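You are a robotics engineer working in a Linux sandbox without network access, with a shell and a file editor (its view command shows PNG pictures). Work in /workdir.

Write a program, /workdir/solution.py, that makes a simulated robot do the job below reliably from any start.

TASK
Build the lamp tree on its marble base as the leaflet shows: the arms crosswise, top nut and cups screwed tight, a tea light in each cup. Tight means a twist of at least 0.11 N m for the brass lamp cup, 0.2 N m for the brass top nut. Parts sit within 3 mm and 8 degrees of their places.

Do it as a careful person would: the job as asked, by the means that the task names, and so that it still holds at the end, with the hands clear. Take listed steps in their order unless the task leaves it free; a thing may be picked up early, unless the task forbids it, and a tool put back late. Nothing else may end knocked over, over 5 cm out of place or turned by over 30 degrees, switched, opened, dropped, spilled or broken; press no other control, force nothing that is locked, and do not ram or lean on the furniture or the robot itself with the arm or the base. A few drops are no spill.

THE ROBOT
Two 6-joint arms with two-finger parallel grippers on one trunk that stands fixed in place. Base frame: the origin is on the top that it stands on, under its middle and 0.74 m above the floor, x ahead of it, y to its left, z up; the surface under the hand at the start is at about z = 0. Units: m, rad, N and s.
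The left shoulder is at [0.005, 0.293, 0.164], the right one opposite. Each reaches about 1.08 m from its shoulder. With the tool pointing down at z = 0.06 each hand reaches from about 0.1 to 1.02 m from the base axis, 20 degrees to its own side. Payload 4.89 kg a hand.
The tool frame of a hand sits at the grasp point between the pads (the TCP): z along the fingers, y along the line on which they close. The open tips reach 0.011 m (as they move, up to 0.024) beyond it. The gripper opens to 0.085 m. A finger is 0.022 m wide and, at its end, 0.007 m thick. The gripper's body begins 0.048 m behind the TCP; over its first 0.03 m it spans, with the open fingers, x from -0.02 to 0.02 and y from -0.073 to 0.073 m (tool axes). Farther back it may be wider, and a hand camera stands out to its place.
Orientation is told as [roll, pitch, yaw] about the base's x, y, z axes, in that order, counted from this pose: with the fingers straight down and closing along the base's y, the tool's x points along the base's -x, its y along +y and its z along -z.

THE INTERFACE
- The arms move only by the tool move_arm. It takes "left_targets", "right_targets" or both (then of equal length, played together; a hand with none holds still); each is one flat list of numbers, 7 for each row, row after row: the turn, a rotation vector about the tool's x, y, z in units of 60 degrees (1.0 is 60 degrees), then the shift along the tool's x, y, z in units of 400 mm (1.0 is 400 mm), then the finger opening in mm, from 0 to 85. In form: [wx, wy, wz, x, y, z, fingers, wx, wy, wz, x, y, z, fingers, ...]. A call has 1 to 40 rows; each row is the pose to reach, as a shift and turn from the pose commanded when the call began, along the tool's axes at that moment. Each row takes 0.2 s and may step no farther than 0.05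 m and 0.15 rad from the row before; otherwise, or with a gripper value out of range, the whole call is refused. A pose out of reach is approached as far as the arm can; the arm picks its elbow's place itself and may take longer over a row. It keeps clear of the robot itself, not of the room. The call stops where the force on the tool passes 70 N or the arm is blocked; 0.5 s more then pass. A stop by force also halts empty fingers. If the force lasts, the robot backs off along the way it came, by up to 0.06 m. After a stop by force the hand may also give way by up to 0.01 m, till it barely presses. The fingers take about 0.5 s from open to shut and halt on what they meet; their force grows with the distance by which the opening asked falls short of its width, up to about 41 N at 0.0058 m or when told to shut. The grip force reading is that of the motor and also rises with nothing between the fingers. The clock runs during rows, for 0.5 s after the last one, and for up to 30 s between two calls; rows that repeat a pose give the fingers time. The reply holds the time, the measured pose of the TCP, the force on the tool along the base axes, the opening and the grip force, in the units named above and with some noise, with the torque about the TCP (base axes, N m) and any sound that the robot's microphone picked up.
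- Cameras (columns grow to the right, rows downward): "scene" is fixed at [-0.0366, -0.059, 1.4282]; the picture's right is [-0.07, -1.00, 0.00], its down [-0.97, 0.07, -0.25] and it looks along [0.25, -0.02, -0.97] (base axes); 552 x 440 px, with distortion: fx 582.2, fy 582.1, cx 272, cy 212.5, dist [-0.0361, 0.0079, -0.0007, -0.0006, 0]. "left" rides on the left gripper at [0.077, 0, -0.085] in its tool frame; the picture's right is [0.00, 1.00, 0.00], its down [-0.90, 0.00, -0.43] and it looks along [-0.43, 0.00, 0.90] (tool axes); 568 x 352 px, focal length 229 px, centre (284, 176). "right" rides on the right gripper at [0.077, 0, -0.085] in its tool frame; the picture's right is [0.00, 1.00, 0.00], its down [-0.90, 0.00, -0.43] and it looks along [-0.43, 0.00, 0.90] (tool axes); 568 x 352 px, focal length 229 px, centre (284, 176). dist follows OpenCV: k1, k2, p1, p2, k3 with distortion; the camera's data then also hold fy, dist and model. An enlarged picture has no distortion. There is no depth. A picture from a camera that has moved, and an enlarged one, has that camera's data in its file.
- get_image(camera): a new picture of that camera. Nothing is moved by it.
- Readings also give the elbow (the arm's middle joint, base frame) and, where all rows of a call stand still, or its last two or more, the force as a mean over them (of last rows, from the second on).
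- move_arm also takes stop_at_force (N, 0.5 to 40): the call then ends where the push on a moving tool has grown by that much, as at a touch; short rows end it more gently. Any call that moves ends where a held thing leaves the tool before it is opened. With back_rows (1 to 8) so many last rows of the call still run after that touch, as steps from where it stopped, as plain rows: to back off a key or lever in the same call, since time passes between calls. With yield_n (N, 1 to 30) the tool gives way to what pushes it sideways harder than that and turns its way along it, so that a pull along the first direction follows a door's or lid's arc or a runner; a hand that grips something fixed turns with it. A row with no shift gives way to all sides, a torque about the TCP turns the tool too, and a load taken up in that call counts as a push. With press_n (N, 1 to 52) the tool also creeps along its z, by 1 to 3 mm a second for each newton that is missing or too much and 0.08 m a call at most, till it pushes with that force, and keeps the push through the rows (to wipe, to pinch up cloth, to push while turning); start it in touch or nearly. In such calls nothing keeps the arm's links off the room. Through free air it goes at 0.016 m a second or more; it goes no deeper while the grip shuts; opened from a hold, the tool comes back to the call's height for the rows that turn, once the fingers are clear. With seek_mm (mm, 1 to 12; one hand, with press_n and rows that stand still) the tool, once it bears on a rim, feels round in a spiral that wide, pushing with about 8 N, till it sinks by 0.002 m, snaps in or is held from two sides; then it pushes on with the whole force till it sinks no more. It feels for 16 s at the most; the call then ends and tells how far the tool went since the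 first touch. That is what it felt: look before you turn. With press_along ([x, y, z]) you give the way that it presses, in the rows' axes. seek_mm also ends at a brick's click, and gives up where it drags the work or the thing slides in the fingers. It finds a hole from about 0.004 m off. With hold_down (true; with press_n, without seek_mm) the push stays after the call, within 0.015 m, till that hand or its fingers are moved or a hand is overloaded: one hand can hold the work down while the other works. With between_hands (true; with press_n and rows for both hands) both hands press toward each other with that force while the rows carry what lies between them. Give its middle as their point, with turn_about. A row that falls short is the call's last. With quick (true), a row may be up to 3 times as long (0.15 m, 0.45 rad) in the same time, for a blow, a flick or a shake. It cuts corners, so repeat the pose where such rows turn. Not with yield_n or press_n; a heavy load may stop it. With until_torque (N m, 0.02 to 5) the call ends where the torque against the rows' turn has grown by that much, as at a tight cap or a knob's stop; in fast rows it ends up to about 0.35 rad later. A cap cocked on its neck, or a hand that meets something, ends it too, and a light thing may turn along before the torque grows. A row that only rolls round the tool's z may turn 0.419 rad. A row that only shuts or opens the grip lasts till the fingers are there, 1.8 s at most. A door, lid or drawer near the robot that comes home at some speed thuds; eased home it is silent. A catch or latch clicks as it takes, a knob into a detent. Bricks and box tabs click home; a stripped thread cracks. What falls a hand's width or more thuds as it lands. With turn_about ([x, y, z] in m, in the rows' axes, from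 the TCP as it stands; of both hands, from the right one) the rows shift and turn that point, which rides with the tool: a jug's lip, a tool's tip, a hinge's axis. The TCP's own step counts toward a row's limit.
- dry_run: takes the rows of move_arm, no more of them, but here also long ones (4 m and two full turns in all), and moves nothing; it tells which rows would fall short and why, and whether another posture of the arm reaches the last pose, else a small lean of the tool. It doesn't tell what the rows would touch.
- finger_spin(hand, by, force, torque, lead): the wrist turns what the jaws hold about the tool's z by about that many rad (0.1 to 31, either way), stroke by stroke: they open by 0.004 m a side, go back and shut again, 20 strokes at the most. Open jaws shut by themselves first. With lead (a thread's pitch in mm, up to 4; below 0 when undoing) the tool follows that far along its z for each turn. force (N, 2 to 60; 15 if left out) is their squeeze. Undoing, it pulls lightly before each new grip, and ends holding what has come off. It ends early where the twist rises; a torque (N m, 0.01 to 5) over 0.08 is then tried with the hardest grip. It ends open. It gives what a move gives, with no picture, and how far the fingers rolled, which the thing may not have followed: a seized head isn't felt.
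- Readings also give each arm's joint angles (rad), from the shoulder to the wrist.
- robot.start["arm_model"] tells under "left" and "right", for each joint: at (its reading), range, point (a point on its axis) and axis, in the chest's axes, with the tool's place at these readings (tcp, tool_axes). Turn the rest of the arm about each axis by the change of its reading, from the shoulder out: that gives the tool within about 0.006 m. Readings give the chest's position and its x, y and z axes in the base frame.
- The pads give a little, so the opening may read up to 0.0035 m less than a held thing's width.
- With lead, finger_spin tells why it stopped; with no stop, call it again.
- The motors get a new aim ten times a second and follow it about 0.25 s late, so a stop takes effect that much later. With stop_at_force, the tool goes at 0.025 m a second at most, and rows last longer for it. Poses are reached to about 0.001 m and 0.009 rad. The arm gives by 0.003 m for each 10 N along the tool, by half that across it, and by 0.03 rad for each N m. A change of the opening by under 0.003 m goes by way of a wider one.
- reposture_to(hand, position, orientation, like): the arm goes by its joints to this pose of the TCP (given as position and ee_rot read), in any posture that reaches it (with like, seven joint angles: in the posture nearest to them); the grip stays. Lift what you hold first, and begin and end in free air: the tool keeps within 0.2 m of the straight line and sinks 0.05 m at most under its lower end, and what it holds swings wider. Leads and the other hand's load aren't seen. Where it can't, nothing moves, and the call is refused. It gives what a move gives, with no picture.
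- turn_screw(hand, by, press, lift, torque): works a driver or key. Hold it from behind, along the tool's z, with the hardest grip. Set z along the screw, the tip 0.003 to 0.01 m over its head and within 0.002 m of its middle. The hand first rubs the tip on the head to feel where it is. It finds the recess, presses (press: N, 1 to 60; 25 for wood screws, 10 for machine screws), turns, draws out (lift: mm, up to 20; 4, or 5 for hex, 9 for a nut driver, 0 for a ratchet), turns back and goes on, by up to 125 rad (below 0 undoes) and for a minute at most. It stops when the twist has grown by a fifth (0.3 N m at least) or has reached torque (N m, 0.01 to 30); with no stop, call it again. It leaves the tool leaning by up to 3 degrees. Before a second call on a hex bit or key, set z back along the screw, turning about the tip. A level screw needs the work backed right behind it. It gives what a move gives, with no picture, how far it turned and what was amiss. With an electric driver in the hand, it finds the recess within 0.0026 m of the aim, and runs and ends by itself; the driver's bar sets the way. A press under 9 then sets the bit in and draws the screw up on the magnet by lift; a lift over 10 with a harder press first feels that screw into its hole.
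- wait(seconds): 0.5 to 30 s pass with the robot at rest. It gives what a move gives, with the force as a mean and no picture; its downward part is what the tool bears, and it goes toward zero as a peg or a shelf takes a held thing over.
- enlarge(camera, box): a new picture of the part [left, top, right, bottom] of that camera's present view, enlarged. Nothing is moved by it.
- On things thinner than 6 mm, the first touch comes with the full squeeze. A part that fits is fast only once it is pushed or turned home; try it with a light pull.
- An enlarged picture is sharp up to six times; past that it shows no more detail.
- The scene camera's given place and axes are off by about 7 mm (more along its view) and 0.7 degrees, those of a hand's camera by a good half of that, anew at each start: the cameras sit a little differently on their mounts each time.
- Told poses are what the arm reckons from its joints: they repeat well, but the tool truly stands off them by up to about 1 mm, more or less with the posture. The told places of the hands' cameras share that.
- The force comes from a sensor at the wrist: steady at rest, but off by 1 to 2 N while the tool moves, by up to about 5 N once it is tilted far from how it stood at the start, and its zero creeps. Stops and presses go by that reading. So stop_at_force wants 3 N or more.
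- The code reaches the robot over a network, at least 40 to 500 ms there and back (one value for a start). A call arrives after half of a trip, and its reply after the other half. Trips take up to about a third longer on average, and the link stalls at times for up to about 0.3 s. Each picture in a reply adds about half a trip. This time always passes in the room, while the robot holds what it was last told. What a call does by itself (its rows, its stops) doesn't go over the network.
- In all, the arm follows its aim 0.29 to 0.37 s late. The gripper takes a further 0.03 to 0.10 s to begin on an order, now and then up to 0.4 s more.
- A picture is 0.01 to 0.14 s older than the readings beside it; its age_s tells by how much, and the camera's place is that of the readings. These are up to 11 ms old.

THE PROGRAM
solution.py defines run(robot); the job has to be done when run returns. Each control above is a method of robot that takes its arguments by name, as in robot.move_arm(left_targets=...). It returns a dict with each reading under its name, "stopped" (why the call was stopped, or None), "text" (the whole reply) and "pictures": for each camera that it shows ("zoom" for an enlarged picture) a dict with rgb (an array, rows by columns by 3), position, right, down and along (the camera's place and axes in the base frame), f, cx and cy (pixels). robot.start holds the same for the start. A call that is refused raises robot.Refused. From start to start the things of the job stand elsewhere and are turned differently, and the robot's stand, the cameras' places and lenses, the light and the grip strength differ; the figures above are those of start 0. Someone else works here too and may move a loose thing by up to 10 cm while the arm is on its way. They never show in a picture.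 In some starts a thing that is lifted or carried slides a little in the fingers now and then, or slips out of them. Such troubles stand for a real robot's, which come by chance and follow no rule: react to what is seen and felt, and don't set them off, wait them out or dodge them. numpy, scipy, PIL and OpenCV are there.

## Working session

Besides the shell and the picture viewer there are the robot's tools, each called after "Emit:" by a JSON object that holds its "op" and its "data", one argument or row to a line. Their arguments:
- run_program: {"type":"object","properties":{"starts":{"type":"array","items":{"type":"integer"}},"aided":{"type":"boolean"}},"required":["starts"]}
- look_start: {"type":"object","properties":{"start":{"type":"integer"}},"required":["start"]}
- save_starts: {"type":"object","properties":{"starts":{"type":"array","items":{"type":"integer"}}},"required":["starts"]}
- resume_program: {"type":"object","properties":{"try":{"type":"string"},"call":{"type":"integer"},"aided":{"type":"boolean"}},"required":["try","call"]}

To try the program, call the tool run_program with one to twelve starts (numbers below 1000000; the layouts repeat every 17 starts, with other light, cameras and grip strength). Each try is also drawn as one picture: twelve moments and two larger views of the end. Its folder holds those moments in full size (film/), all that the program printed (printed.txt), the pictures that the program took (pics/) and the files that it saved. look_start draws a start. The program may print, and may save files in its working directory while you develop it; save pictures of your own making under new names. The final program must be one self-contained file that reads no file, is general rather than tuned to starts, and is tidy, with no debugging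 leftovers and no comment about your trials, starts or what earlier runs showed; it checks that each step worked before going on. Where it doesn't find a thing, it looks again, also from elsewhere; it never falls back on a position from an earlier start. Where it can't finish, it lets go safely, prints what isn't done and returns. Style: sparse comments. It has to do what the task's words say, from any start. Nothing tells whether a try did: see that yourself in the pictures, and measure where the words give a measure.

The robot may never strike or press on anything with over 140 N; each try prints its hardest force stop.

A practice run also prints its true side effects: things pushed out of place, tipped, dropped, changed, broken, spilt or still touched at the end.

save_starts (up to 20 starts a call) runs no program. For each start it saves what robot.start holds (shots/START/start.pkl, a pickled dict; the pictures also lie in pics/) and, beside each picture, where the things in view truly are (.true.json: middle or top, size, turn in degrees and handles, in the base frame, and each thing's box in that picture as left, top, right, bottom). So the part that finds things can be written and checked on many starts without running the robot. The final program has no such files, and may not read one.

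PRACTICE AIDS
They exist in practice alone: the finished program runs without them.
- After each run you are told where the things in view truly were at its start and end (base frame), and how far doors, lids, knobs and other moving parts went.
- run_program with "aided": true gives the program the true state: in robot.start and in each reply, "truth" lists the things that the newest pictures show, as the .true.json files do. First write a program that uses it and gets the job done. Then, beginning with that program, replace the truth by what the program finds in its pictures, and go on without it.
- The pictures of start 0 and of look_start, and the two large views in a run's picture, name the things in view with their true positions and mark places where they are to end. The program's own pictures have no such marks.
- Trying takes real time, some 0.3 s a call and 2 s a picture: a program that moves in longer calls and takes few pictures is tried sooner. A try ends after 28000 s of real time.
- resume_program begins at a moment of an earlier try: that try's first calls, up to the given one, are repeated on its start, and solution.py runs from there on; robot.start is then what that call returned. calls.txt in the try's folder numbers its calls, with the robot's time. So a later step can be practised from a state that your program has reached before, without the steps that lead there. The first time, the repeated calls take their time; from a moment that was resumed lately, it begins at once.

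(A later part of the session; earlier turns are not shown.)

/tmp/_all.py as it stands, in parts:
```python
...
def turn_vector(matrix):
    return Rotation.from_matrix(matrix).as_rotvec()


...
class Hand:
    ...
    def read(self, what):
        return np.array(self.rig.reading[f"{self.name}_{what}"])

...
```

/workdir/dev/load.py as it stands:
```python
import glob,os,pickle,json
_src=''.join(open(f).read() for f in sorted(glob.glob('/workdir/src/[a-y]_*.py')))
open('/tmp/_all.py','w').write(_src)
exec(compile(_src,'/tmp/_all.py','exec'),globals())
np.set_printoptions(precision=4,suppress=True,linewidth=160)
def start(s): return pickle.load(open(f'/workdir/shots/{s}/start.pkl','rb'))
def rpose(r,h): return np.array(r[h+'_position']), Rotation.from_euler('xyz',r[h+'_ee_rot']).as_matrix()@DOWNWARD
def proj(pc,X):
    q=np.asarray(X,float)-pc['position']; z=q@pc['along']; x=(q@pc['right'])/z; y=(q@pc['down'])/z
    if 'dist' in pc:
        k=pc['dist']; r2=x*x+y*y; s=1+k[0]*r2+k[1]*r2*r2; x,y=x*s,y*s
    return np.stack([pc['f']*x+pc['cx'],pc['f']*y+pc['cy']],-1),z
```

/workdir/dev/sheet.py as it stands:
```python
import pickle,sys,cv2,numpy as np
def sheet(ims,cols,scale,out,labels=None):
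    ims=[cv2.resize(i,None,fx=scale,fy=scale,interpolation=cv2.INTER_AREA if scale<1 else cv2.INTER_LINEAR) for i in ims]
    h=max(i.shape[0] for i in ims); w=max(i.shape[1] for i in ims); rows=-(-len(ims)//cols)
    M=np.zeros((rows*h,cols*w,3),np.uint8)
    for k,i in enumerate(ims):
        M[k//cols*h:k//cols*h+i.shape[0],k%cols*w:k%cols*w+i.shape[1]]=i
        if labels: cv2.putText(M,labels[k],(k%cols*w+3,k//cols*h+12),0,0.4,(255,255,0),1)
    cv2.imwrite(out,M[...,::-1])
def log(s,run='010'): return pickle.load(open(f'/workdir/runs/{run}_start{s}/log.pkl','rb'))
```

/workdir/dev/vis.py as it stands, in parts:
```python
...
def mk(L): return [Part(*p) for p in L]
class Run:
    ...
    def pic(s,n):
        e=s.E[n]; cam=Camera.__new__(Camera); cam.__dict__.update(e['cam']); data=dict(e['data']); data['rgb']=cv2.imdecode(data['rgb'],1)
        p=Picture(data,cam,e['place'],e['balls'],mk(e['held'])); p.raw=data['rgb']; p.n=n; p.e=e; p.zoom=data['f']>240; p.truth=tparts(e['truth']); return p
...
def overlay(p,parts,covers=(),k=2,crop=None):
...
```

```bash
cd /workdir; for d in runs/034_*; do echo $d; grep "      T \|tighten\|TROUBLE" $d/trace.txt | cut -c1-150 | sed 's/base \[[^]]*\]//'; done
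```

```text
runs/034_start25
[ 704.9 c384 p65]       T snug z 0.18 rel 287.0  -54.0
[ 720.0 c396 p66]       T step 0.07 z 0.18 rel 287.0  -54.0
[ 721.6 c398 p67]       T step 0.03 z 0.18 rel 287.0  -54.0
[ 723.3 c400 p68]       T step 0.12 z 0.18 rel 285.0  -54.0
[ 724.9 c402 p69]       T step 0.15 z 0.18 rel 282.0  -54.0
[ 726.6 c404 p70]       T step 0.18 z 0.18 rel 280.0  -54.0
[ 728.2 c406 p71]       T step 0.19 z 0.18 rel 279.0  -54.0
[ 729.8 c408 p72]       T step 0.17 z 0.18 rel 279.0  -54.0
[ 731.5 c410 p73]       T step 0.11 z 0.18 rel 279.0  -54.0
[ 733.1 c412 p74]       T step 0.09 z 0.18 rel 279.0  -54.0
[ 770.1 c442 p74]   tighten top nut 0.2076 grip 23.6 F [-4.2  0.4  0.2] [0.07, 0.03, 0.12, 0.15, 0.18, 0.19, 0.17, 0.11, 0.09, 0.06, 0.15, 0.18, 0.17,
[ 770.1 c443 p75]       T tightened z 0.18 rel 275.0  -54.0
[ 781.3 c449 p76]       T brisk z 0.18 rel 273.0  -54.0
[ 796.6 c457 p77]       T brisk z 0.18 rel 272.0  -54.0
[ 808.8 c463 p78]       T brisk z 0.18 rel 271.0  -54.0
[ 846.8 c483 p81] TROUBLE the right hand met something on its way down ['step', 'mount', 'fetch', 'g', 'pick', 'descend'] [('left', array([0.3298, 0.4
[1023.9 c574 p92]   tighten cup 0.24 grip 23.4 F [-0.6  4.3 -0.3] [0.18, 0.17, 0.15, 0.15, 0.16, 0.17, 0.16, 0.28]
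runs/034_start30
[ 535.9 c351 p71]       T snug z 0.18 rel 299.0  -116.0
[ 544.1 c359 p72]       T step 0.08 z 0.18 rel 296.0  -116.0
[ 545.2 c361 p73]       T step 0.11 z 0.18 rel 293.0  -116.0
[ 546.3 c363 p74]       T step 0.15 z 0.18 rel 290.0  -116.0
[ 547.3 c365 p75]       T step 0.17 z 0.18 rel 288.0  -116.0
[ 548.4 c367 p76]       T step 0.18 z 0.18 rel 287.0  -116.0
[ 549.5 c369 p77]       T step 0.13 z 0.18 rel 286.0  -116.0
[ 550.5 c371 p78]       T step 0.12 z 0.18 rel 286.0  -116.0
[ 551.6 c373 p79]       T step 0.03 z 0.18 rel 286.0  -116.0
[ 552.9 c375 p80]       T step 0.15 z 0.18 rel 286.0  -116.0
[ 581.4 c405 p80]   tighten top nut 0.23 grip 22.6 F [-0.1  0.2 -0.3] [0.08, 0.11, 0.15, 0.17, 0.18, 0.13, 0.12, 0.03, 0.15, 0.21, 0.18, 0.14, 0.11, 0
[ 581.4 c406 p81]       T tightened z 0.18 rel 282.0  -116.0
[ 591.9 c412 p82]       T brisk z 0.18 rel 280.0  -117.0
[ 602.6 c418 p83]       T brisk z 0.18 rel 279.0  -117.0
[ 766.5 c523 p91]   tighten cup 0.24 grip 21.6 F [-0.5  0.2 -0.4] [0.19, 0.21, 0.19, 0.22, 0.16, 0.21, 0.2, 0.21, 0.2, 0.19, 0.12, 0.07, 0.1, 0.14, 0.
runs/034_start34
[ 203.9 c152 p44] TROUBLE the long arm jammed on its way down ['step', 'mount', 'g', 'put'] [('left', array([ 0.3298,  0.4806,  0.5495, -0.    ,  0.  
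[ 244.7 c183 p49] TROUBLE the long arm jammed on its way down ['step', 'mount', 'g', 'put'] [('left', array([ 0.3298,  0.4806,  0.5495, -0.    ,  0.  
[ 503.0 c358 p76] TROUBLE the short arm jammed on its way down ['step', 'mount', 'g', 'put'] [('left', array([ 0.3298,  0.4806,  0.5495, -0.    ,  0. 
[ 542.9 c389 p81] TROUBLE the short arm jammed on its way down ['step', 'mount', 'g', 'put'] [('left', array([ 0.3298,  0.4806,  0.5495, -0.    ,  0. 
[ 867.9 c560 p99]       T snug z 0.18 rel 195.0  9.0
[ 873.5 c566 p100]       T step 0.09 z 0.18 rel 195.0  9.0
[ 874.5 c568 p101]       T step 0.08 z 0.18 rel 195.0  9.0
[ 875.6 c570 p102]       T step 0.17 z 0.18 rel 194.0  9.0
[ 876.6 c572 p103]       T step 0.20 z 0.18 rel 192.0  9.0
[ 877.7 c574 p104]       T step 0.18 z 0.18 rel 191.0  9.0
[ 878.8 c576 p105]       T step 0.16 z 0.18 rel 191.0  9.0
[ 879.8 c578 p106]       T step 0.10 z 0.18 rel 191.0  9.0
[ 880.9 c580 p107]       T step 0.06 z 0.18 rel 191.0  9.0
[ 881.9 c582 p108]       T step 0.11 z 0.18 rel 191.0  9.0
[ 911.0 c612 p108]   tighten top nut 0.23 grip 21.0 F [-0.6  0.3 -0.9] [0.09, 0.08, 0.17, 0.2, 0.18, 0.16, 0.1, 0.06, 0.11, 0.2, 0.18, 0.16, 0.13, 0.0
[ 911.0 c613 p109]       T tightened z 0.18 rel 188.0  9.0
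[ 920.8 c619 p110]       T brisk z 0.18 rel 186.0  8.0
[ 931.6 c625 p111]       T brisk z 0.18 rel 184.0  8.0
[1089.4 c719 p119]   tighten cup 0.24 grip 20.5 F [-2.9  0.5  0.6] [0.2, 0.21, 0.2, 0.2, 0.2, 0.19, 0.19, 0.2, 0.28]
runs/034_start43
[ 600.5 c370 p69]       T snug z 0.18 rel 264.0  172.0
[ 607.9 c376 p70]       T step 0.08 z 0.18 rel 263.0  172.0
[ 609.2 c378 p71]       T step 0.05 z 0.18 rel 263.0  172.0
[ 610.4 c380 p72]       T step 0.07 z 0.18 rel 263.0  172.0
[ 611.8 c382 p73]       T step 0.16 z 0.18 rel 260.0  172.0
[ 613.0 c384 p74]       T step 0.21 z 0.18 rel 257.0  172.0
[ 614.3 c386 p75]       T step 0.16 z 0.18 rel 256.0  172.0
[ 615.7 c388 p76]       T step 0.15 z 0.18 rel 255.0  172.0
[ 617.0 c390 p77]       T step 0.12 z 0.18 rel 255.0  172.0
[ 618.2 c392 p78]       T step 0.09 z 0.18 rel 255.0  172.0
[ 648.3 c422 p78]   tighten top nut 0.19 grip 19.7 F [-1.   0.   0.9] [0.08, 0.05, 0.07, 0.16, 0.21, 0.16, 0.15, 0.12, 0.09, 0.09, 0.17, 0.18, 0.14, 0
[ 648.3 c423 p79]       T tightened z 0.18 rel 251.0  172.0
[ 658.6 c429 p80]       T brisk z 0.18 rel 249.0  171.0
[ 670.6 c435 p81]       T brisk z 0.18 rel 248.0  170.0
[ 682.7 c441 p82]       T brisk z 0.18 rel 248.0  168.0
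[ 698.9 c451 p83]       T brisk z 0.18 rel 247.0  167.0
[ 892.7 c578 p91]   tighten cup 0.24 grip 19.5 F [ 0.  -4.8  1.1] [0.15, 0.18, 0.18, 0.2, 0.2, 0.2, 0.2, 0.19, 0.21, 0.19, 0.44]
```

```bash
cd /workdir && awk '/install long arm/{f=1} f{print}' runs/034_start34/trace.txt | grep -v "   wt \|   T after\|match\|any way" | head -90 | cut -c1-250
```

```text
[ 139.5 c105 p38] install long arm@[0.2395 0.0409 0.072 ]
[ 139.5 c105 p38] search  None
[ 139.5 c105 p38] search  [ 0.2395  0.0409 -0.    ]
[ 139.5 c105 p38] pick right long arm@[ 0.4662  0.2663 -0.    ] hold0.15
[ 160.7 c118 p40]   forget long arm [ 0.4659  0.2663 -0.    ] err [-0.1  0.3 -0.5] tilt 0/0.0 dyaw 0.7
[ 163.9 c120 p40]   -> pick True
[ 163.9 c120 p40] put right long arm@[0.2395 0.0409 0.072 ]
[ 163.9 c120 p40] aim right long arm@[0.2395 0.0409 0.072 ]
[ 163.9 c120 p40] search  [ 0.2395  0.0409 -0.    ]
[ 168.6 c124 p41]   fit basex1 pics[41] sup 0.81 at [ 0.2393  0.0401 -0.    ] moved [-0.2 -0.8 -0. ] err [-0.7 -0.9  0.1] tilt 0/0.0 dyaw 0.1 0.1s
[ 174.3 c130 p43]   fit basex1 pics[42, 43] sup 0.84 at [ 0.2398  0.0408 -0.0009] moved [ 0.4  0.6 -0.9] err [-0.2 -0.2 -0.8] tilt 0/0.0 dyaw 0.1 0.2s
[ 174.3 c130 p43]   -> aim [np.float64(0.01), np.float64(1.73), np.float64(0.0)]
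[ 175.8 c131 p43] inspect right
[ 176.9 c133 p44]   fit long armx1 pics[44] sup 0.54 at [0.2393 0.0415 0.1953] moved [ 0.6  1.2 -0.7] err [-0.7  0.5 -0.1] tilt 0/0.1 dyaw 0.3 0.1s
[ 176.9 c133 p44]   fit long armx1 pics[44] sup 0.55 at [0.239  0.0428 0.1935] moved [ 0.3  2.5 -2.5] err [-1.   1.6 -2. ] tilt 0/1.0 dyaw 0.3 0.1s
[ 176.9 c133 p44]   fit long armx1 pics[44] sup 0.55 at [0.2389 0.0432 0.1932] moved [ 0.2  2.8 -2.8] err [-1.1  1.9 -2.2] tilt 0/1.1 dyaw 0.2 0.1s
[ 176.9 c133 p44]   fit long armx1 pics[44] sup 0.67 at [0.2385 0.0419 0.1942] moved [-0.2  1.6 -1.8] err [-0.7  0.9 -1.2] tilt 0/3.7 dyaw 0.4 0.1s
[ 176.9 c133 p44]   -> inspect True
[ 185.3 c140 p44] lower right 0.072 0.096
[ 185.3 c141 p44]    mv right 22 {'stop_at_force': 4} [0.2461, -0.0062, 0.1827] [-0.066, -0.138, 1.74] F [-1.2, 1.0, 0.4] T [-0.04, -0.09, 0.01] w 0.0299 21.5 | stopped in row 22 (right hand): the force on the tool changed by as much as was asked; th
[ 191.4 c143 p44]    mv right 1 {} [0.2462, -0.0062, 0.1827] [-0.066, -0.138, 1.74] F [-0.8, 0.6, 0.5] T [-0.04, -0.04, 0.02] w 0.0299 20.9 | None | 
[ 192.3 c144 p44]    mv right 22 {'stop_at_force': 5} [0.246, -0.0059, 0.1815] [-0.066, -0.136, 1.74] F [-1.0, 1.2, -1.2] T [-0.07, -0.1, -0.01] w 0.0299 20.4 | stopped in row 5 (right hand): the force on the tool changed by as much as was asked; the
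[ 195.0 c146 p44]    mv right 1 {} [0.246, -0.0059, 0.1818] [-0.066, -0.136, 1.74] F [-1.6, 1.1, -1.0] T [-0.11, -0.16, -0.01] w 0.0299 21.1 | None | 
[ 196.0 c147 p44]    mv right 13 {'stop_at_force': 6} [0.246, -0.0054, 0.1559] [-0.064, -0.133, 1.738] F [-0.3, 2.1, -3.7] T [-0.26, -0.05, -0.06] w 0.0299 20.7 | stopped in row 9 (right hand): the force on the tool changed by as much as was asked; t
[ 199.5 c149 p44]    mv right 1 {} [0.246, -0.0057, 0.1567] [-0.066, -0.138, 1.737] F [-1.5, 0.7, -2.6] T [-0.18, -0.14, -0.06] w 0.0299 20.9 | None | 
[ 200.6 c150 p44]    mv right 13 {'stop_at_force': 7} [0.2459, -0.0055, 0.1553] [-0.064, -0.138, 1.735] F [-0.7, 1.2, -1.8] T [-0.23, -0.08, -0.04] w 0.0299 20.5 | stopped in row 3 (right hand): the force on the tool changed by as much as was asked; 
[ 202.9 c152 p44]    mv right 1 {} [0.2458, -0.0054, 0.1558] [-0.063, -0.134, 1.735] F [-0.6, 0.8, -1.9] T [-0.2, -0.04, -0.03] w 0.0299 21.0 | None | 
[ 203.9 c152 p44]   -> lower 0.054
[ 203.9 c152 p44] TROUBLE the long arm jammed on its way down ['step', 'mount', 'g', 'put'] [('left', array([ 0.3298,  0.4806,  0.5495, -0.    ,  0.    ]), 0.0852), ('right', array([ 0.2458, -0.0054,  0.1558,  1.7266,  0.1345]), 0.0299)]
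[ 209.0 c154 p45] put right long arm@[0.2398 0.0408 0.072 ]
[ 209.0 c154 p45] aim right long arm@[0.2398 0.0408 0.072 ]
[ 209.0 c154 p45] search  [ 0.2398  0.0408 -0.    ]
[ 212.8 c158 p46]   fit basex1 pics[46] sup 0.79 at [ 0.2395  0.0398 -0.    ] moved [-0.2 -1.  -0. ] err [-0.5 -1.2  0.1] tilt 0/0.0 dyaw 0.2 0.1s
[ 218.2 c164 p48]   fit basex1 pics[47, 48] sup 0.92 at [ 0.2397  0.041  -0.0007] moved [ 0.2  1.2 -0.7] err [-0.3 -0.  -0.6] tilt 0/0.0 dyaw 0.2 0.2s
[ 218.2 c164 p48]   -> aim [np.float64(0.01), np.float64(1.731), np.float64(0.0)]
[ 219.7 c165 p48] inspect right
[ 220.7 c167 p49]   fit long armx1 pics[49] sup 0.58 at [0.2384 0.0415 0.1976] moved [-0.1 -0.1  3. ] err [-0.8  0.2 -1.9] tilt 3/4.3 dyaw 0.7 0.1s
[ 220.7 c167 p49]   fit long armx1 pics[49] sup 0.72 at [0.2384 0.0419 0.1978] moved [-0.1  0.3  3.2] err [-0.7  0.3 -1.7] tilt 3/5.1 dyaw 0.8 0.1s
[ 220.7 c167 p49]   fit long armx1 pics[49] sup 0.72 at [0.2384 0.0419 0.1978] moved [-0.1  0.3  3.2] err [-0.7  0.3 -1.7] tilt 3/5.1 dyaw 0.7 0.1s
[ 220.7 c167 p49]   fit long armx1 pics[49] sup 0.70 at [0.2387 0.0424 0.1975] moved [0.2 0.8 2.9] err [-0.8  0.7 -2. ] tilt 3/4.2 dyaw 0.8 0.1s
[ 220.7 c167 p49]   -> inspect True
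[ 226.3 c171 p49] lower right 0.072 0.096
[ 226.3 c172 p49]    mv right 22 {'stop_at_force': 4} [0.2461, -0.005, 0.1828] [-0.068, -0.085, 1.729] F [-1.3, 0.2, 0.8] T [0.05, -0.04, 0.03] w 0.0299 21.4 | stopped in row 21 (right hand): the force on the tool changed by as much as was asked; the
[ 232.2 c174 p49]    mv right 1 {} [0.2461, -0.0051, 0.1834] [-0.068, -0.082, 1.728] F [-0.6, -0.1, 0.1] T [-0.03, -0.09, -0.01] w 0.0299 20.3 | None | 
[ 233.2 c175 p49]    mv right 22 {'stop_at_force': 5} [0.2456, -0.0048, 0.181] [-0.066, -0.087, 1.731] F [-1.4, -0.1, -0.9] T [-0.05, -0.1, 0.01] w 0.0299 20.3 | stopped in row 6 (right hand): the force on the tool changed by as much as was asked; th
[ 235.9 c177 p49]    mv right 1 {} [0.2463, -0.0048, 0.1822] [-0.066, -0.089, 1.731] F [-1.5, 0.0, 0.3] T [-0.02, -0.08, 0.01] w 0.0299 20.7 | None | 
[ 236.9 c178 p49]    mv right 22 {'stop_at_force': 6} [0.2461, -0.0044, 0.1798] [-0.066, -0.094, 1.733] F [-1.2, 0.0, -0.3] T [-0.03, -0.19, -0.02] w 0.0299 20.6 | stopped in row 6 (right hand): the force on the tool changed by as much as was asked; 
[ 239.8 c180 p49]    mv right 1 {} [0.246, -0.0046, 0.1803] [-0.065, -0.086, 1.733] F [-1.1, 0.2, -0.6] T [-0.06, -0.15, -0.02] w 0.0299 21.0 | None | 
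[ 240.7 c181 p49]    mv right 13 {'stop_at_force': 7} [0.246, -0.0043, 0.165] [-0.066, -0.086, 1.731] F [-1.3, 1.1, -1.4] T [-0.23, -0.2, -0.02] w 0.0299 20.9 | stopped in row 7 (right hand): the force on the tool changed by as much as was asked; the
[ 243.7 c183 p49]    mv right 1 {} [0.2458, -0.0044, 0.166] [-0.066, -0.084, 1.73] F [-1.0, 1.0, -1.0] T [-0.25, -0.15, 0.0] w 0.0299 20.4 | None | 
[ 244.7 c183 p49]   -> lower 0.065
[ 244.7 c183 p49] TROUBLE the long arm jammed on its way down ['step', 'mount', 'g', 'put'] [('left', array([ 0.3298,  0.4806,  0.5495, -0.    ,  0.    ]), 0.0852), ('right', array([ 0.2458, -0.0044,  0.166 ,  1.7245,  0.0844]), 0.0299)]
[ 249.4 c185 p50] set_down right ['left', 'right']
[ 249.4 c185 p50] free_spot right hold0.15 ['left', 'right']
[ 249.4 c185 p50]   -> free_spot [array([ 0.42, -0.3 ,  0.  ]), np.float64(0.524)]
[ 256.4 c189 p51] free_spot right hold0.15 ['left', 'right']
[ 256.4 c189 p51]   -> free_spot [array([ 0.395, -0.3  ,  0.   ]), np.float64(-2.356)]
[ 265.4 c192 p51] inspect right
[ 266.5 c194 p52]   fit long armx1 pics[52] sup 0.30 at [ 0.3948 -0.3027  0.0617] moved [ 0.2  0.2 -0.5] err [ -2.2  -2.5 -10.8] tilt 14/5.8 dyaw 0.1 0.1s
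[ 266.5 c194 p52]   fit long armx1 pics[52] sup 0.41 at [ 0.3942 -0.3033  0.0617] moved [-0.4 -0.4 -0.5] err [ -2.   -2.5 -11. ] tilt 14/10.2 dyaw 0.2 0.1s
[ 266.5 c194 p52]   fit long armx1 pics[52] sup 0.66 at [ 0.3943 -0.3026  0.0716] moved [-0.3  0.3  9.4] err [-1.3 -1.1 -1.2] tilt 14/14.5 dyaw 0.1 0.1s
[ 266.5 c194 p52]   fit long armx1 pics[52] sup 0.44 at [ 0.3944 -0.3028  0.0648] moved [-0.2  0.1  2.6] err [-1.4 -2.2 -7.9] tilt 14/10.2 dyaw 0.6 0.1s
[ 266.5 c194 p52]   -> inspect True
[ 273.5 c198 p52] lower right 0.0
[ 273.5 c199 p52]    mv right 18 {'stop_at_force': 4} [0.4269, -0.2703, 0.0264] [-0.065, 0.096, -2.368] F [-0.7, 0.3, 0.5] T [0.01, -0.16, 0.01] w 0.0299 21.2 | stopped in row 18 (right hand): the force on the tool changed by as much as was asked; th
[ 279.0 c200 p52]   -> lower -0.001
[ 281.5 c202 p52]   -> set_down None
[ 281.5 c202 p52] search  [ 0.4659  0.2663 -0.    ]
[ 281.5 c202 p52] search  [ 0.2397  0.041  -0.    ]
[ 281.5 c202 p52] pick right long arm@[ 0.395 -0.3    0.   ] hold0.15
[ 300.2 c217 p54]   forget long arm [ 0.396  -0.2996  0.    ] err [-0.  -0.6 -0.4] tilt 0/0.0 dyaw -0.2
[ 303.4 c219 p54]   -> pick True
[ 303.4 c219 p54] put right long arm@[0.2397 0.041  0.072 ]
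[ 303.4 c219 p54] aim right long arm@[0.2397 0.041  0.072 ]
[ 303.4 c219 p54] search  [ 0.2397  0.041  -0.    ]
[ 309.4 c223 p55]   fit basex1 pics[55] sup 0.76 at [ 0.2402  0.0383 -0.    ] moved [ 0.5 -2.6  0. ] err [ 0.2 -2.7  0.1] tilt 0/0.0 dyaw 0.1 0.1s
[ 316.1 c230 p57]   fit basex1 pics[56, 57] sup 0.93 at [ 0.2399  0.0398 -0.0004] moved [-0.3  1.4 -0.4] err [-0.1 -1.2 -0.3] tilt 0/0.0 dyaw 0.1 0.2s
[ 316.1 c230 p57]   -> aim [np.float64(0.01), np.float64(4.871), np.float64(0.0)]
[ 317.6 c231 p57] inspect right
[ 318.7 c233 p58]   fit long armx1 pics[58] sup 0.74 at [0.2401 0.0397 0.195 ] moved [ 0.1 -0.5 -0.3] err [ 0.1 -1.2 -1.5] tilt 0/0.5 dyaw 0.0 0.1s
[ 318.7 c233 p58]   fit long armx1 pics[58] sup 0.76 at [0.2402 0.0396 0.1947] moved [ 0.2 -0.7 -0.6] err [ 0.2 -1.3 -1.7] tilt 0/0.6 dyaw -0.0 0.1s
[ 318.7 c233 p58]   fit long armx1 pics[58] sup 0.77 at [0.2401 0.0396 0.1948] moved [ 0.1 -0.6 -0.5] err [ 0.2 -1.3 -1.7] tilt 0/0.6 dyaw 0.0 0.1s
[ 318.7 c233 p58]   fit long armx1 pics[58] sup 0.77 at [0.2399 0.0396 0.1949] moved [-0.1 -0.6 -0.4] err [ 0.2 -1.2 -1.6] tilt 0/1.4 dyaw 0.0 0.1s
[ 318.7 c233 p58]   -> inspect True
[ 324.1 c237 p58] lower right 0.072 0.096
[ 324.1 c238 p58]    mv right 22 {'stop_at_force': 4} [0.2326, 0.0859, 0.1801] [0.002, -0.141, -1.413] F [-0.5, 0.4, 0.5] T [-0.07, -0.1, 0.04] w 0.0299 20.6 | None | 
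[ 330.4 c240 p58]    mv right 13 {'stop_at_force': np.int64(4)} [0.2324, 0.086, 0.1295] [0.002, -0.14, -1.413] F [-0.8, 1.2, 1.0] T [-0.07, -0.12, 0.02] w 0.0299 21.2 | None | 
[ 334.8 c242 p58]    mv right 6 {'stop_at_force': np.int64(4)} [0.2329, 0.086, 0.1079] [0.002, -0.14, -1.413] F [-0.5, 0.7, -0.4] T [-0.05, -0.06, 0.02] w 0.0299 21.0 | None | 
[ 337.8 c244 p58]    mv right 10 {'stop_at_force': np.int64(4)} [0.2327, 0.0861, 0.1003] [0.002, -0.145, -1.415] F [-0.9, 0.6, 3.2] T [-0.21, -0.16, 0.04] w 0.0299 20.9 | None | 
[ 341.6 c245 p58]   -> lower -0.001
```

```bash
cd /workdir && awk '/install short arm/{f=1} f{print}' runs/034_start34/trace.txt | grep -v "   wt \|   T after\|match\|any way\|search" | head -52 | cut -c1-220; cat dev/vis.py | head -60
```

```text
[ 429.1 c304 p70] install short arm@[0.2396 0.0406 0.142 ]
[ 429.1 c304 p70] pick right short arm@[0.33   0.2237 0.    ] hold0.0
[ 453.0 c318 p72]   forget short arm [0.3294 0.2233 0.    ] err [-0.6 -0.7 -0.4] tilt 0/0.0 dyaw -0.0
[ 456.6 c320 p72]   -> pick True
[ 456.6 c320 p72] put right short arm@[0.2396 0.0406 0.142 ]
[ 456.6 c320 p72] aim right short arm@[0.2396 0.0406 0.142 ]
[ 463.1 c325 p73]   fit basex1 pics[73] sup 0.72 at [ 0.2376  0.0399 -0.    ] moved [-2.  -0.7 -0. ] err [-2.4 -1.1  0.1] tilt 0/0.0 dyaw 0.2 0.1s
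[ 463.1 c325 p73]   fit long armx1 pics[73] sup 0.69 at [0.2376 0.0399 0.072 ] moved [ 0.  0. -0.] err [-2.4 -1.1 -0.5] tilt 0/0.0 dyaw 0.0 0.1s
[ 470.2 c332 p75]   fit basex1 pics[74, 75] sup 0.77 at [ 0.2391  0.0405 -0.0008] moved [ 1.5  0.6 -0.8] err [-0.9 -0.5 -0.7] tilt 0/0.0 dyaw 0.3 0.2s
[ 470.2 c332 p75]   -> aim [np.float64(0.012), np.float64(3.303), np.float64(0.0)]
[ 471.6 c333 p75] inspect right
[ 472.7 c335 p76]   fit short armx1 pics[76] sup 0.26 at [0.2392 0.0396 0.1959] moved [-0.4  0.1 -0.4] err [-0.9 -1.3 -0.5] tilt 0/0.4 dyaw 0.5 0.1s
[ 472.7 c335 p76]   fit short armx1 pics[76] sup 0.26 at [0.2392 0.0397 0.196 ] moved [-0.4  0.1 -0.3] err [-0.9 -1.3 -0.5] tilt 0/0.4 dyaw 0.5 0.1s
[ 472.7 c335 p76]   fit short armx1 pics[76] sup 0.30 at [0.2386 0.0394 0.194 ] moved [-1.  -0.2 -2.3] err [-1.2 -1.6 -2.5] tilt 0/1.0 dyaw 0.5 0.1s
[ 472.7 c335 p76]   fit short armx1 pics[76] sup 0.52 at [0.2391 0.039  0.1945] moved [-0.5 -0.5 -1.8] err [-0.9 -0.6 -2. ] tilt 0/6.8 dyaw 0.7 0.1s
[ 472.7 c335 p76]   -> inspect True
[ 485.1 c346 p76] lower right 0.142 0.026
[ 485.1 c347 p76]    mv right 22 {'stop_at_force': 4} [0.24, 0.0391, 0.1819] [-0.112, 0.019, -2.986] F [-0.4, -0.4, 0.5] T [-0.11, -0.11, 0.03] w 0.0299 20.5 | stopped in row 21 (right hand): the force on the tool change
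[ 490.9 c349 p76]    mv right 1 {} [0.2399, 0.0392, 0.182] [-0.113, 0.019, -2.986] F [-0.7, -0.3, 0.6] T [-0.09, -0.11, 0.01] w 0.0299 21.3 | None | 
[ 491.9 c350 p76]    mv right 16 {'stop_at_force': 5} [0.2399, 0.0382, 0.181] [-0.112, 0.019, -2.986] F [-0.9, -0.6, 0.3] T [-0.06, -0.13, 0.01] w 0.0299 20.4 | stopped in row 6 (right hand): the force on the tool change
[ 494.6 c352 p76]    mv right 1 {} [0.2399, 0.0382, 0.1811] [-0.112, 0.019, -2.986] F [-0.8, -0.4, 0.0] T [-0.08, -0.13, 0.01] w 0.0299 20.6 | None | 
[ 495.6 c353 p76]    mv right 15 {'stop_at_force': 6} [0.2399, 0.0381, 0.1809] [-0.112, 0.019, -2.986] F [-0.8, -0.1, 0.7] T [-0.08, -0.1, 0.01] w 0.0299 20.7 | stopped in row 5 (right hand): the force on the tool change
[ 498.3 c355 p76]    mv right 1 {} [0.2399, 0.0381, 0.1809] [-0.113, 0.019, -2.986] F [-1.1, -0.1, 0.2] T [-0.09, -0.12, 0.0] w 0.0299 20.4 | None | 
[ 499.2 c356 p76]    mv right 15 {'stop_at_force': 7} [0.2398, 0.0379, 0.1807] [-0.112, 0.019, -2.986] F [-1.3, 0.0, 0.5] T [-0.1, -0.14, -0.01] w 0.0299 20.9 | stopped in row 6 (right hand): the force on the tool change
[ 502.0 c358 p76]    mv right 1 {} [0.2398, 0.038, 0.1811] [-0.119, 0.019, -2.986] F [-0.9, -0.1, 0.6] T [-0.08, -0.13, -0.01] w 0.0299 20.8 | None | 
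[ 503.0 c358 p76]   -> lower 0.012
[ 503.0 c358 p76] TROUBLE the short arm jammed on its way down ['step', 'mount', 'g', 'put'] [('left', array([ 0.3298,  0.4806,  0.5495, -0.    ,  0.    ]), 0.0852), ('right', array([ 0.2398,  0.038 ,  0.1811, -2.9837, -
[ 507.1 c360 p77] put right short arm@[0.2391 0.0405 0.142 ]
[ 507.1 c360 p77] aim right short arm@[0.2391 0.0405 0.142 ]
[ 510.2 c363 p78]   fit basex1 pics[78] sup 0.71 at [ 0.2378  0.0398 -0.    ] moved [-1.3 -0.7 -0. ] err [-2.2 -1.2  0.1] tilt 0/0.0 dyaw 0.2 0.1s
[ 510.2 c363 p78]   fit long armx1 pics[78] sup 0.69 at [0.2378 0.0398 0.072 ] moved [ 0.  0. -0.] err [-2.2 -1.2 -0.5] tilt 0/0.0 dyaw -0.2 0.1s
[ 517.4 c370 p80]   fit basex1 pics[79, 80] sup 0.81 at [ 0.2393  0.0406 -0.0009] moved [ 1.5  0.8 -0.9] err [-0.7 -0.4 -0.8] tilt 0/0.0 dyaw 0.2 0.2s
[ 517.4 c370 p80]   -> aim [np.float64(0.012), np.float64(3.302), np.float64(0.0)]
[ 518.8 c371 p80] inspect right
[ 519.9 c373 p81]   fit short armx1 pics[81] sup 0.62 at [0.239  0.0385 0.1957] moved [-0.   0.1  0.1] err [-0.1 -0.2 -1.8] tilt 0/6.5 dyaw 0.4 0.1s
[ 519.9 c373 p81]   fit short armx1 pics[81] sup 0.62 at [0.239  0.0385 0.1957] moved [-0.   0.1  0. ] err [-0.1 -0.2 -1.8] tilt 0/6.5 dyaw 0.3 0.1s
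[ 519.9 c373 p81]   fit short armx1 pics[81] sup 0.62 at [0.2391 0.0385 0.1958] moved [0.1 0.1 0.2] err [ 0.  -0.1 -1.7] tilt 0/6.5 dyaw 0.4 0.1s
[ 519.9 c373 p81]   fit short armx1 pics[81] sup 0.69 at [0.2388 0.039  0.1956] moved [-0.1  0.6  0. ] err [-0.1 -0.1 -1.8] tilt 0/4.4 dyaw 0.3 0.1s
[ 519.9 c373 p81]   -> inspect True
[ 525.4 c377 p81] lower right 0.142 0.026
[ 525.4 c378 p81]    mv right 22 {'stop_at_force': 4} [0.24, 0.0396, 0.1811] [-0.075, 0.012, -2.985] F [-0.6, -0.1, 1.3] T [-0.14, -0.09, 0.01] w 0.0299 21.1 | stopped in row 21 (right hand): the force on the tool change
[ 531.3 c380 p81]    mv right 1 {} [0.24, 0.0396, 0.1812] [-0.075, 0.012, -2.985] F [-0.9, 0.4, 1.0] T [-0.19, -0.14, 0.0] w 0.0299 20.4 | None | 
[ 532.3 c381 p81]    mv right 15 {'stop_at_force': 5} [0.2401, 0.0396, 0.1811] [-0.075, 0.012, -2.985] F [-0.8, -0.9, 1.7] T [-0.1, -0.14, 0.0] w 0.0299 20.7 | stopped in row 4 (right hand): the force on the tool changed
[ 534.7 c383 p81]    mv right 1 {} [0.2401, 0.0396, 0.1811] [-0.075, 0.012, -2.985] F [-0.9, -0.4, 1.2] T [-0.12, -0.14, 0.0] w 0.0299 20.4 | None | 
[ 535.6 c384 p81]    mv right 15 {'stop_at_force': 6} [0.2401, 0.0394, 0.1809] [-0.075, 0.012, -2.985] F [-0.6, 0.4, 1.9] T [-0.21, -0.07, 0.02] w 0.0299 21.0 | stopped in row 5 (right hand): the force on the tool change
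[ 538.3 c386 p81]    mv right 1 {} [0.2402, 0.0396, 0.1812] [-0.077, 0.012, -2.986] F [-0.6, 0.3, 0.9] T [-0.14, -0.09, 0.02] w 0.0299 20.9 | None | 
[ 539.2 c387 p81]    mv right 15 {'stop_at_force': 7} [0.2402, 0.0394, 0.1809] [-0.075, 0.012, -2.986] F [-0.7, -0.1, 1.2] T [-0.09, -0.05, 0.02] w 0.0299 21.1 | stopped in row 5 (right hand): the force on the tool chang
[ 541.9 c389 p81]    mv right 1 {} [0.2402, 0.0394, 0.181] [-0.077, 0.012, -2.986] F [-0.9, -0.1, 0.5] T [-0.11, -0.08, 0.02] w 0.0299 20.5 | None | 
[ 542.9 c389 p81]   -> lower 0.012
[ 542.9 c389 p81] TROUBLE the short arm jammed on its way down ['step', 'mount', 'g', 'put'] [('left', array([ 0.3298,  0.4806,  0.5495, -0.    ,  0.    ]), 0.0852), ('right', array([ 0.2402,  0.0394,  0.181 , -2.9851, -
[ 547.0 c391 p82] set_down right ['left', 'right']
[ 547.0 c391 p82] free_spot right hold0.0 ['left', 'right']
exec(open('/workdir/dev/load.py').read()); exec(open('/workdir/dev/sheet.py').read())
import time,copy
NAMES={'marble lamp base':'base','long lamp arm':'long arm','short lamp arm':'short arm','brass top nut':'top nut','brass lamp cup':'cup'}
def tparts(T):
    out=[]
    for t in T:
        k=NAMES.get(t['name'],t['name'])
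        if k in SHAPES:
            p=Part(k,[*t['centre'][:2],t['foot_top_z'][0]],about_z(np.radians(t['yaw']))); p.tilt=t['tilt']; out.append(p)
    return out
def mk(L): return [Part(*p) for p in L]
class Run:
    def __init__(s,name):
        s.name=name; d=pickle.load(open(glob.glob(f'/workdir/runs/{name}/log.pkl')[0],'rb')); s.E={e['n']:e for e in d['log']}; s.table=d['table']
    def pic(s,n):
        e=s.E[n]; cam=Camera.__new__(Camera); cam.__dict__.update(e['cam']); data=dict(e['data']); data['rgb']=cv2.imdecode(data['rgb'],1)
        p=Picture(data,cam,e['place'],e['balls'],mk(e['held'])); p.raw=data['rgb']; p.n=n; p.e=e; p.zoom=data['f']>240; p.truth=tparts(e['truth']); return p
    def fits(s,kind=None):
        return [f for e in s.E.values() for f in e['fits'] if kind in (None,f['before'][0][0])]
def overlay(p,parts,covers=(),k=2,crop=None):
    im=cv2.resize(np.ascontiguousarray(getattr(p,'raw',p.rgb.astype(np.uint8))),None,fx=k,fy=k,interpolation=cv2.INTER_CUBIC)
    E=Edges(p,parts,covers)
    if len(E.points):
        uv=(E.layout()[1]+0.5)*k-0.5
        for u in uv: cv2.circle(im,tuple(np.round(u*16).astype(int)),10,(0,255,255),-1,cv2.LINE_AA,4)
        if crop:
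            lo=np.maximum(uv.min(0)-crop,0).astype(int); hi=(uv.max(0)+crop).astype(int); im=im[lo[1]:hi[1],lo[0]:hi[0]]
    return im
PAL=np.array([[60,110,70],[255,255,255],[220,180,0],[200,140,90],[255,0,0],[0,255,0],[0,120,255],[0,0,0]],np.uint8)
def cropat(p,part,im,m=0.012):
    uv=p.project(part.surroundings(m).reshape(-1,3)); k=im.shape[0]/p.rgb.shape[0]
    lo=np.maximum(uv.min(0)*k,0).astype(int); hi=(uv.max(0)*k).astype(int); return im[lo[1]:hi[1],lo[0]:hi[0]]
def near(p,part): return min([t for t in p.truth if t.kind==part.kind],key=lambda t:np.linalg.norm(t.place-part.place),default=None)
```

```bash
cd /workdir && cat src/e_sight.py | sed -n 95,255p
```

```text
        down, right = np.gradient(self.rgb, axis=(0, 1)) / (self.rgb.mean(2, keepdims=True) + 30)
        angles = np.arange(8, dtype=np.float32) * np.pi / 8
        return [edge_strength(2 * np.linalg.norm(right * np.cos(a) + down * np.sin(a), axis=2)) for a in angles]

    def hidden(self, parts=()):
        """A mask of what the robot, its load and the parts cover."""
        return self.robot_mask | grown(self.silhouette([*self.held, *parts]), 2)

    @cached_property
    def colours(self):
        """For each pixel, the nearest of the known colours; hues count from the felt's."""
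        logs = np.log(self.rgb + 6)
        hue = logs[..., [0, 2]] - logs[..., 1:2]
        if self.camera.felt is None:
            greenish = hue[(hue[..., 0] < 0.02) & (hue[..., 1] < -0.08) & (self.rgb[..., 1] > 40)]
            self.camera.felt = np.median(greenish, 0)
            for _ in range(4):
                self.camera.felt = np.median(greenish[np.linalg.norm(greenish - self.camera.felt, axis=1) < 0.1], 0)
        hue = hue - self.camera.felt
        nearest = np.argmin([((hue - np.float32(tone)) ** 2).sum(2) for _, tone in TONES], 0)
        colours = np.array([colour for colour, _ in TONES], np.uint8)[nearest]
        colours[(self.rgb.max(2) < 32) & (colours <= WHITE)] = DARK
        return colours


class Edges:
    """The edges of some parts as one picture should show them."""

    def __init__(self, picture, parts, covers=()):
        self.picture, self.anchor = picture, parts[0]
        points, tangents = [], []
        for part in parts:
            for solid in [solid for solid in SHAPES[part.kind] if not (solid.shiny and part.upright)]:
                at, along = solid.edges((picture.eye - part.place) @ part.frame)
                points.append(part.at(at))
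                tangents.append(along @ part.frame.T)
        points, tangents = np.vstack(points), np.vstack(tangents)
        shown = picture.shows(points, [*parts, *covers])
        shown &= np.linalg.norm(np.cross(tangents, unit(picture.eye - points)), axis=1) > 0.15
        self.points = (points[shown] - self.anchor.place) @ self.anchor.frame
        self.tangents = tangents[shown] @ self.anchor.frame

    def layout(self):
        """Places, pixels and picture normals of the edge points, and how a shift in space moves the pixels."""
        picture, points = self.picture, self.anchor.at(self.points)
        pixels = picture.project(points)
        along = unit(picture.project(points + 1e-4 * self.tangents @ self.anchor.frame.T) - pixels)
        rates = np.stack([picture.project(points + 1e-5 * axis) - pixels for axis in np.eye(3)], 2) / 1e-5
        return points, pixels, along[:, ::-1] * [1, -1], rates

    def contrast(self, pixels, normals, reach):
        """Offsets along the normals, and the edge strength at each."""
        offsets = np.arange(-np.ceil(reach) - 2, np.ceil(reach) + 2.1, 0.5)
        colours = self.picture.sample(pixels[:, None] + offsets[:, None] * normals[:, None])
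        step = np.linalg.norm(colours[:, 4:] - colours[:, :-4], axis=2) / (colours[:, 2:-2].mean(2) + 30)
        return offsets[2:-2], edge_strength(step)

    def match(self, reach):
        """For each point: its place, the offset of the nearest good edge, the offset's rates and a weight."""
        points, pixels, normals, rates = self.layout()
        rates = np.einsum("ni,nij->nj", normals, rates)
        scale = np.median(np.linalg.norm(rates, axis=1))
        reach = max(reach * scale, 1.5)
        offsets, strength = self.contrast(pixels, normals, reach)
        before, here, after = strength[:, :-2], strength[:, 1:-1], strength[:, 2:]
        merit = here * (here >= before) * (here > after) * np.exp(-(offsets[1:-1] / reach) ** 2)
        pick = np.arange(len(merit)), merit.argmax(1)
        bend = np.minimum(before[pick] - 2 * here[pick] + after[pick], -1e-6)
        found = offsets[1:-1][pick[1]] + np.clip(0.25 * (before[pick] - after[pick]) / bend, -0.25, 0.25)
        noise = np.hypot(0.4, 0.00015 * scale)
        weight = here[pick] ** 2 * (merit[pick] > 0) / (1 + (found / max(noise, reach / 3)) ** 2) ** 2
        return points, found / noise, rates / noise, weight

    def support(self):
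        """The share of the points that lie on an edge of the picture."""
        _, offset, _, weight = self.match(0.0006)
        return np.mean((weight > 0.03) & (abs(offset) < 2))


def search_edges(sights, pivot, reach, axes):
    """The shift and turn, within reach, that brings most edges onto those of the pictures."""
    random, tables = np.random.default_rng(0), []
    for edges in sights:
        points, pixels, normals, rates = (a[::1 + len(a) // 250] for a in edges.layout())
        slopes = np.concatenate([rates @ axes, np.cross((points - pivot)[:, None], rates) @ axes], 2) * reach
        extents = np.sqrt((np.einsum("ni,nij->nj", normals, slopes) ** 2).mean(0))
        direction = np.round(np.arctan2(normals[:, 1], normals[:, 0]) * 8 / np.pi).astype(int) % 8
        tables.append((edges.picture, pixels, direction, slopes, extents))
    best = np.zeros((1, 6))
    for spread, kept in ((1, 25), (0.25, 10), (0.1, 4), (0.03, 1)):
        trials = np.repeat(best, 1500 // len(best), 0)
        trials = np.vstack([best, np.clip(trials + spread * random.uniform(-1, 1, trials.shape), -1, 1)])
        merit = 0
        for picture, pixels, direction, slopes, extents in tables:
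            blur = next(b for b in np.geomspace(0.5, 500, 40) if np.prod(np.maximum(spread * extents / b, 1)) < 300 / len(best) ** 0.5)
            strength = np.stack([cv2.GaussianBlur(layer, (0, 0), blur / 2) for layer in picture.edge_maps])
            at = np.clip(pixels[..., None] + slopes @ trials.T + 0.5, 0, picture.size[:, None] - 1).astype(int)
            merit = merit + strength[direction[:, None], at[:, 1], at[:, 0]].sum(0)
        best = trials[np.argsort(-merit)[:kept]]
    return best[0] * reach


def move_together(parts, shift, spin=(0, 0, 0), pivot=None):
    pivot = parts[0].place if pivot is None else pivot
    for part in parts:
        part.place, part.frame = pivot + shift + turn(spin) @ (part.place - pivot), turn(spin) @ part.frame


def fit(parts, pictures, doubt, covers=(), axes=np.eye(3), pivot=None, camera_doubt=(0,) * 6):
    """Moves the parts, as one body, onto their edges in the pictures; returns how well they then agree (0 to 1).

    doubt tells how far off they may be: three shifts along the axes and three turns about them.
    With camera_doubt the camera's mount is fitted too.
    """
    anchor, camera = parts[0], pictures[0].camera
    pivot = np.zeros(3) if pivot is None else (pivot - anchor.place) @ anchor.frame
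    firmness = 4 / np.maximum(np.r_[doubt, camera_doubt], 1e-7) ** 2
    total = np.zeros(12)

    def look():
        return [edges for edges in (Edges(picture, parts, covers) for picture in pictures) if len(edges.points) > 12]

    sights = look()
    if sights and not any(camera_doubt):
        total[:6] = search_edges(sights, anchor.at(pivot), np.array(doubt), axes)
        move_together(parts, axes @ total[:3], axes @ total[3:6], anchor.at(pivot))
        sights = look()
    if not sights:
        return 0.0
    for width in (0.003, 0.002, 0.0015) * any(camera_doubt) + (0.001, 0.001, 0.0007, 0.0007, 0.0005, 0.0004, 0.0004):
        system, pull = np.diag(firmness), -firmness * total
        for edges in sights:
            points, offset, rates, weight = edges.match(width)
            frame, eye = edges.picture.tool[1], edges.picture.eye
            slopes = np.hstack([rates @ axes, np.cross(points - anchor.at(pivot), rates) @ axes,
                                -rates @ frame, -np.cross(points - eye, rates) @ frame])
            weight = weight * min(1, 200 / len(weight))
            system += slopes.T @ (slopes * weight[:, None])
            pull += slopes.T @ (offset * weight)
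        step = np.linalg.solve(system, pull)
        total += step
        move_together(parts, axes @ step[:3], axes @ step[3:6], anchor.at(pivot))
        camera.place, camera.axes = camera.place + step[6:9], turn(step[9:]) @ camera.axes
    return np.average([edges.support() for edges in sights], weights=[len(edges.points) for edges in sights])


def calibrate(base, pictures):
    """Finds the camera's true mount from pictures of the base at several rolls of the hand."""
    camera, seen = pictures[0].camera, []
    for picture in pictures:
        copy = base.copy()
        fit([copy], [picture], [0.02, 0.02, 0.012, 0, 0, 0.05])
        if fit([copy], [picture], [0.003, 0.003, 0.005, 0.01, 0.01, 0.02]) > 0.5:
            seen.append((picture, copy))
    if len(seen) < 3:
        return 0.0
    system = np.vstack([np.c_[np.eye(3)[:, :2], -picture.tool[1]] for picture, _ in seen])
    answer = np.linalg.lstsq(system, np.concatenate([copy.place for _, copy in seen]), rcond=None)[0]
    camera.place = camera.place + answer[2:]
    base.place, base.frame = np.r_[answer[:2], 0], about_z(heading(seen[0][1].frame))
    return fit([base], [picture for picture, _ in seen], [0.01, 0.01, 0, 0, 0, 0.05], camera_doubt=[0.008] * 3 + [0.01] * 3)
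```

```bash
cd /workdir && cat dev/load.py dev/sheet.py | head -30; grep -n "calibrate" -A12 runs/034_start34/trace.txt | grep "calibrate\|fit" | cut -c1-200 | head -24; cat > /tmp/v1.py <<'EOF'
exec(open('/workdir/dev/vis.py').read())
R=Run('034_start34'); ims=[]
for n in (44,76):
    p=R.pic(n); p.held=[]
    F=p.e['fits']
    ims.append(np.hstack([overlay(p,mk(F[0]['before']),k=1.5),overlay(p,mk(F[3]['after']),k=1.5)]))
    print(n,p.e['cam']['place'],np.degrees(turn_vector(p.e['cam']['axes'])))
cv2.imwrite('/tmp/v1.png',np.vstack(ims)[...,::-1])
for name in ('028_start34','034_start34'):
    R=Run(name)
    for n in (44,):
        e=R.E[n]; print(name,e['cam']['place'],turn_vector(e['cam']['axes']))
EOF
python /tmp/v1.py
```

```text
import glob,os,pickle,json
_src=''.join(open(f).read() for f in sorted(glob.glob('/workdir/src/[a-y]_*.py')))
open('/tmp/_all.py','w').write(_src)
exec(compile(_src,'/tmp/_all.py','exec'),globals())
np.set_printoptions(precision=4,suppress=True,linewidth=160)
def start(s): return pickle.load(open(f'/workdir/shots/{s}/start.pkl','rb'))
def rpose(r,h): return np.array(r[h+'_position']), Rotation.from_euler('xyz',r[h+'_ee_rot']).as_matrix()@DOWNWARD
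def proj(pc,X):
    q=np.asarray(X,float)-pc['position']; z=q@pc['along']; x=(q@pc['right'])/z; y=(q@pc['down'])/z
    if 'dist' in pc:
        k=pc['dist']; r2=x*x+y*y; s=1+k[0]*r2+k[1]*r2*r2; x,y=x*s,y*s
    return np.stack([pc['f']*x+pc['cx'],pc['f']*y+pc['cy']],-1),z
import pickle,sys,cv2,numpy as np
def sheet(ims,cols,scale,out,labels=None):
    ims=[cv2.resize(i,None,fx=scale,fy=scale,interpolation=cv2.INTER_AREA if scale<1 else cv2.INTER_LINEAR) for i in ims]
    h=max(i.shape[0] for i in ims); w=max(i.shape[1] for i in ims); rows=-(-len(ims)//cols)
    M=np.zeros((rows*h,cols*w,3),np.uint8)
    for k,i in enumerate(ims):
        M[k//cols*h:k//cols*h+i.shape[0],k%cols*w:k%cols*w+i.shape[1]]=i
        if labels: cv2.putText(M,labels[k],(k%cols*w+3,k//cols*h+12),0,0.4,(255,255,0),1)
    cv2.imwrite(out,M[...,::-1])
def log(s,run='010'): return pickle.load(open(f'/workdir/runs/{run}_start{s}/log.pkl','rb'))
2:[  12.3 c10 p3] calibrate right
4-[  34.1 c22 p6]   fit basex1 pics[4] sup 0.79 at [0.2433 0.0398 0.0027] moved [ 4.3 -9.4  2.7] err [ 3.3 -1.2  2.8] tilt 0/0.0 dyaw 0.1 0.1s
5-[  34.1 c22 p6]   fit basex1 pics[4] sup 0.84 at [0.2433 0.0399 0.0026] moved [-0.   0.1 -0.1] err [ 3.3 -1.4  2.7] tilt 0/0.2 dyaw 0.1 0.1s
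6-[  34.1 c22 p6]   fit basex1 pics[5] sup 0.70 at [0.2386 0.0438 0.0028] moved [-0.4 -5.4  2.8] err [-1.4  2.8  2.9] tilt 0/0.0 dyaw 0.2 0.1s
7-[  34.1 c22 p6]   fit basex1 pics[5] sup 0.81 at [0.2386 0.0436 0.0025] moved [-0.  -0.2 -0.3] err [-1.   2.8  2.6] tilt 0/0.3 dyaw 0.1 0.1s
8-[  34.1 c22 p6]   fit basex1 pics[6] sup 0.82 at [0.2371 0.0379 0.0029] moved [ -1.9 -11.3   2.9] err [-2.9 -3.1  3. ] tilt 0/0.0 dyaw 0.1 0.1s
9-[  34.1 c22 p6]   fit basex1 pics[6] sup 0.90 at [0.2374 0.0377 0.0032] moved [ 0.3 -0.1  0.2] err [-3.  -3.   3.3] tilt 0/0.3 dyaw 0.1 0.1s
10-[  34.1 c22 p6]   fit basex1 pics[4, 5, 6] sup 0.85 at [ 0.2398  0.0403 -0.    ] moved [-0.   0.1 -0. ] err [-0.2 -0.7  0.1] tilt 0/0.0 dyaw 0.1 0.0s
11:[  34.1 c22 p6] calibrate left
13-[  57.5 c35 p9]   fit basex1 pics[7] sup 0.83 at [ 0.2453  0.0409 -0.005 ] moved [ 5.5  0.6 -5. ] err [ 5.3 -0.1 -4.9] tilt 0/0.0 dyaw -0.2 0.1s
14-[  57.5 c35 p9]   fit basex1 pics[7] sup 0.85 at [ 0.2455  0.0409 -0.0047] moved [ 0.2 -0.   0.3] err [ 5.3  0.  -4.6] tilt 0/0.1 dyaw -0.2 0.1s
15-[  57.5 c35 p9]   fit basex1 pics[8] sup 0.83 at [ 0.2393  0.0462 -0.0049] moved [-0.5  5.8 -4.9] err [-0.7  5.2 -4.8] tilt 0/0.0 dyaw -0.2 0.1s
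16-[  57.5 c35 p9]   fit basex1 pics[8] sup 0.87 at [ 0.2393  0.0463 -0.0047] moved [0.  0.1 0.2] err [-0.9  5.2 -4.6] tilt 0/0.2 dyaw -0.1 0.1s
17-[  57.5 c35 p9]   fit basex1 pics[9] sup 0.89 at [ 0.2348  0.0376 -0.0044] moved [-4.9 -2.7 -4.4] err [-5.2 -3.4 -4.3] tilt 0/0.0 dyaw -0.1 0.1s
18-[  57.5 c35 p9]   fit basex1 pics[9] sup 0.88 at [ 0.2348  0.0376 -0.0045] moved [-0.  0. -0.] err [-5.1 -3.5 -4.4] tilt 0/0.1 dyaw -0.1 0.1s
19-[  57.5 c35 p9]   fit basex1 pics[7, 8, 9] sup 0.86 at [ 0.2397  0.0405 -0.    ] moved [-0.1  0.  -0. ] err [-0.3 -0.5  0.1] tilt 0/0.0 dyaw -0.2 0.0s
44 [ 0.077  -0.0034 -0.0816] [-20.2366 -20.0514  88.2591]
76 [ 0.077  -0.0034 -0.0816] [-20.2366 -20.0514  88.2591]
028_start34 [ 0.0771 -0.0034 -0.0816] [-0.3534 -0.3496  1.5396]
034_start34 [ 0.077  -0.0034 -0.0816] [-0.3532 -0.35    1.5404]
```

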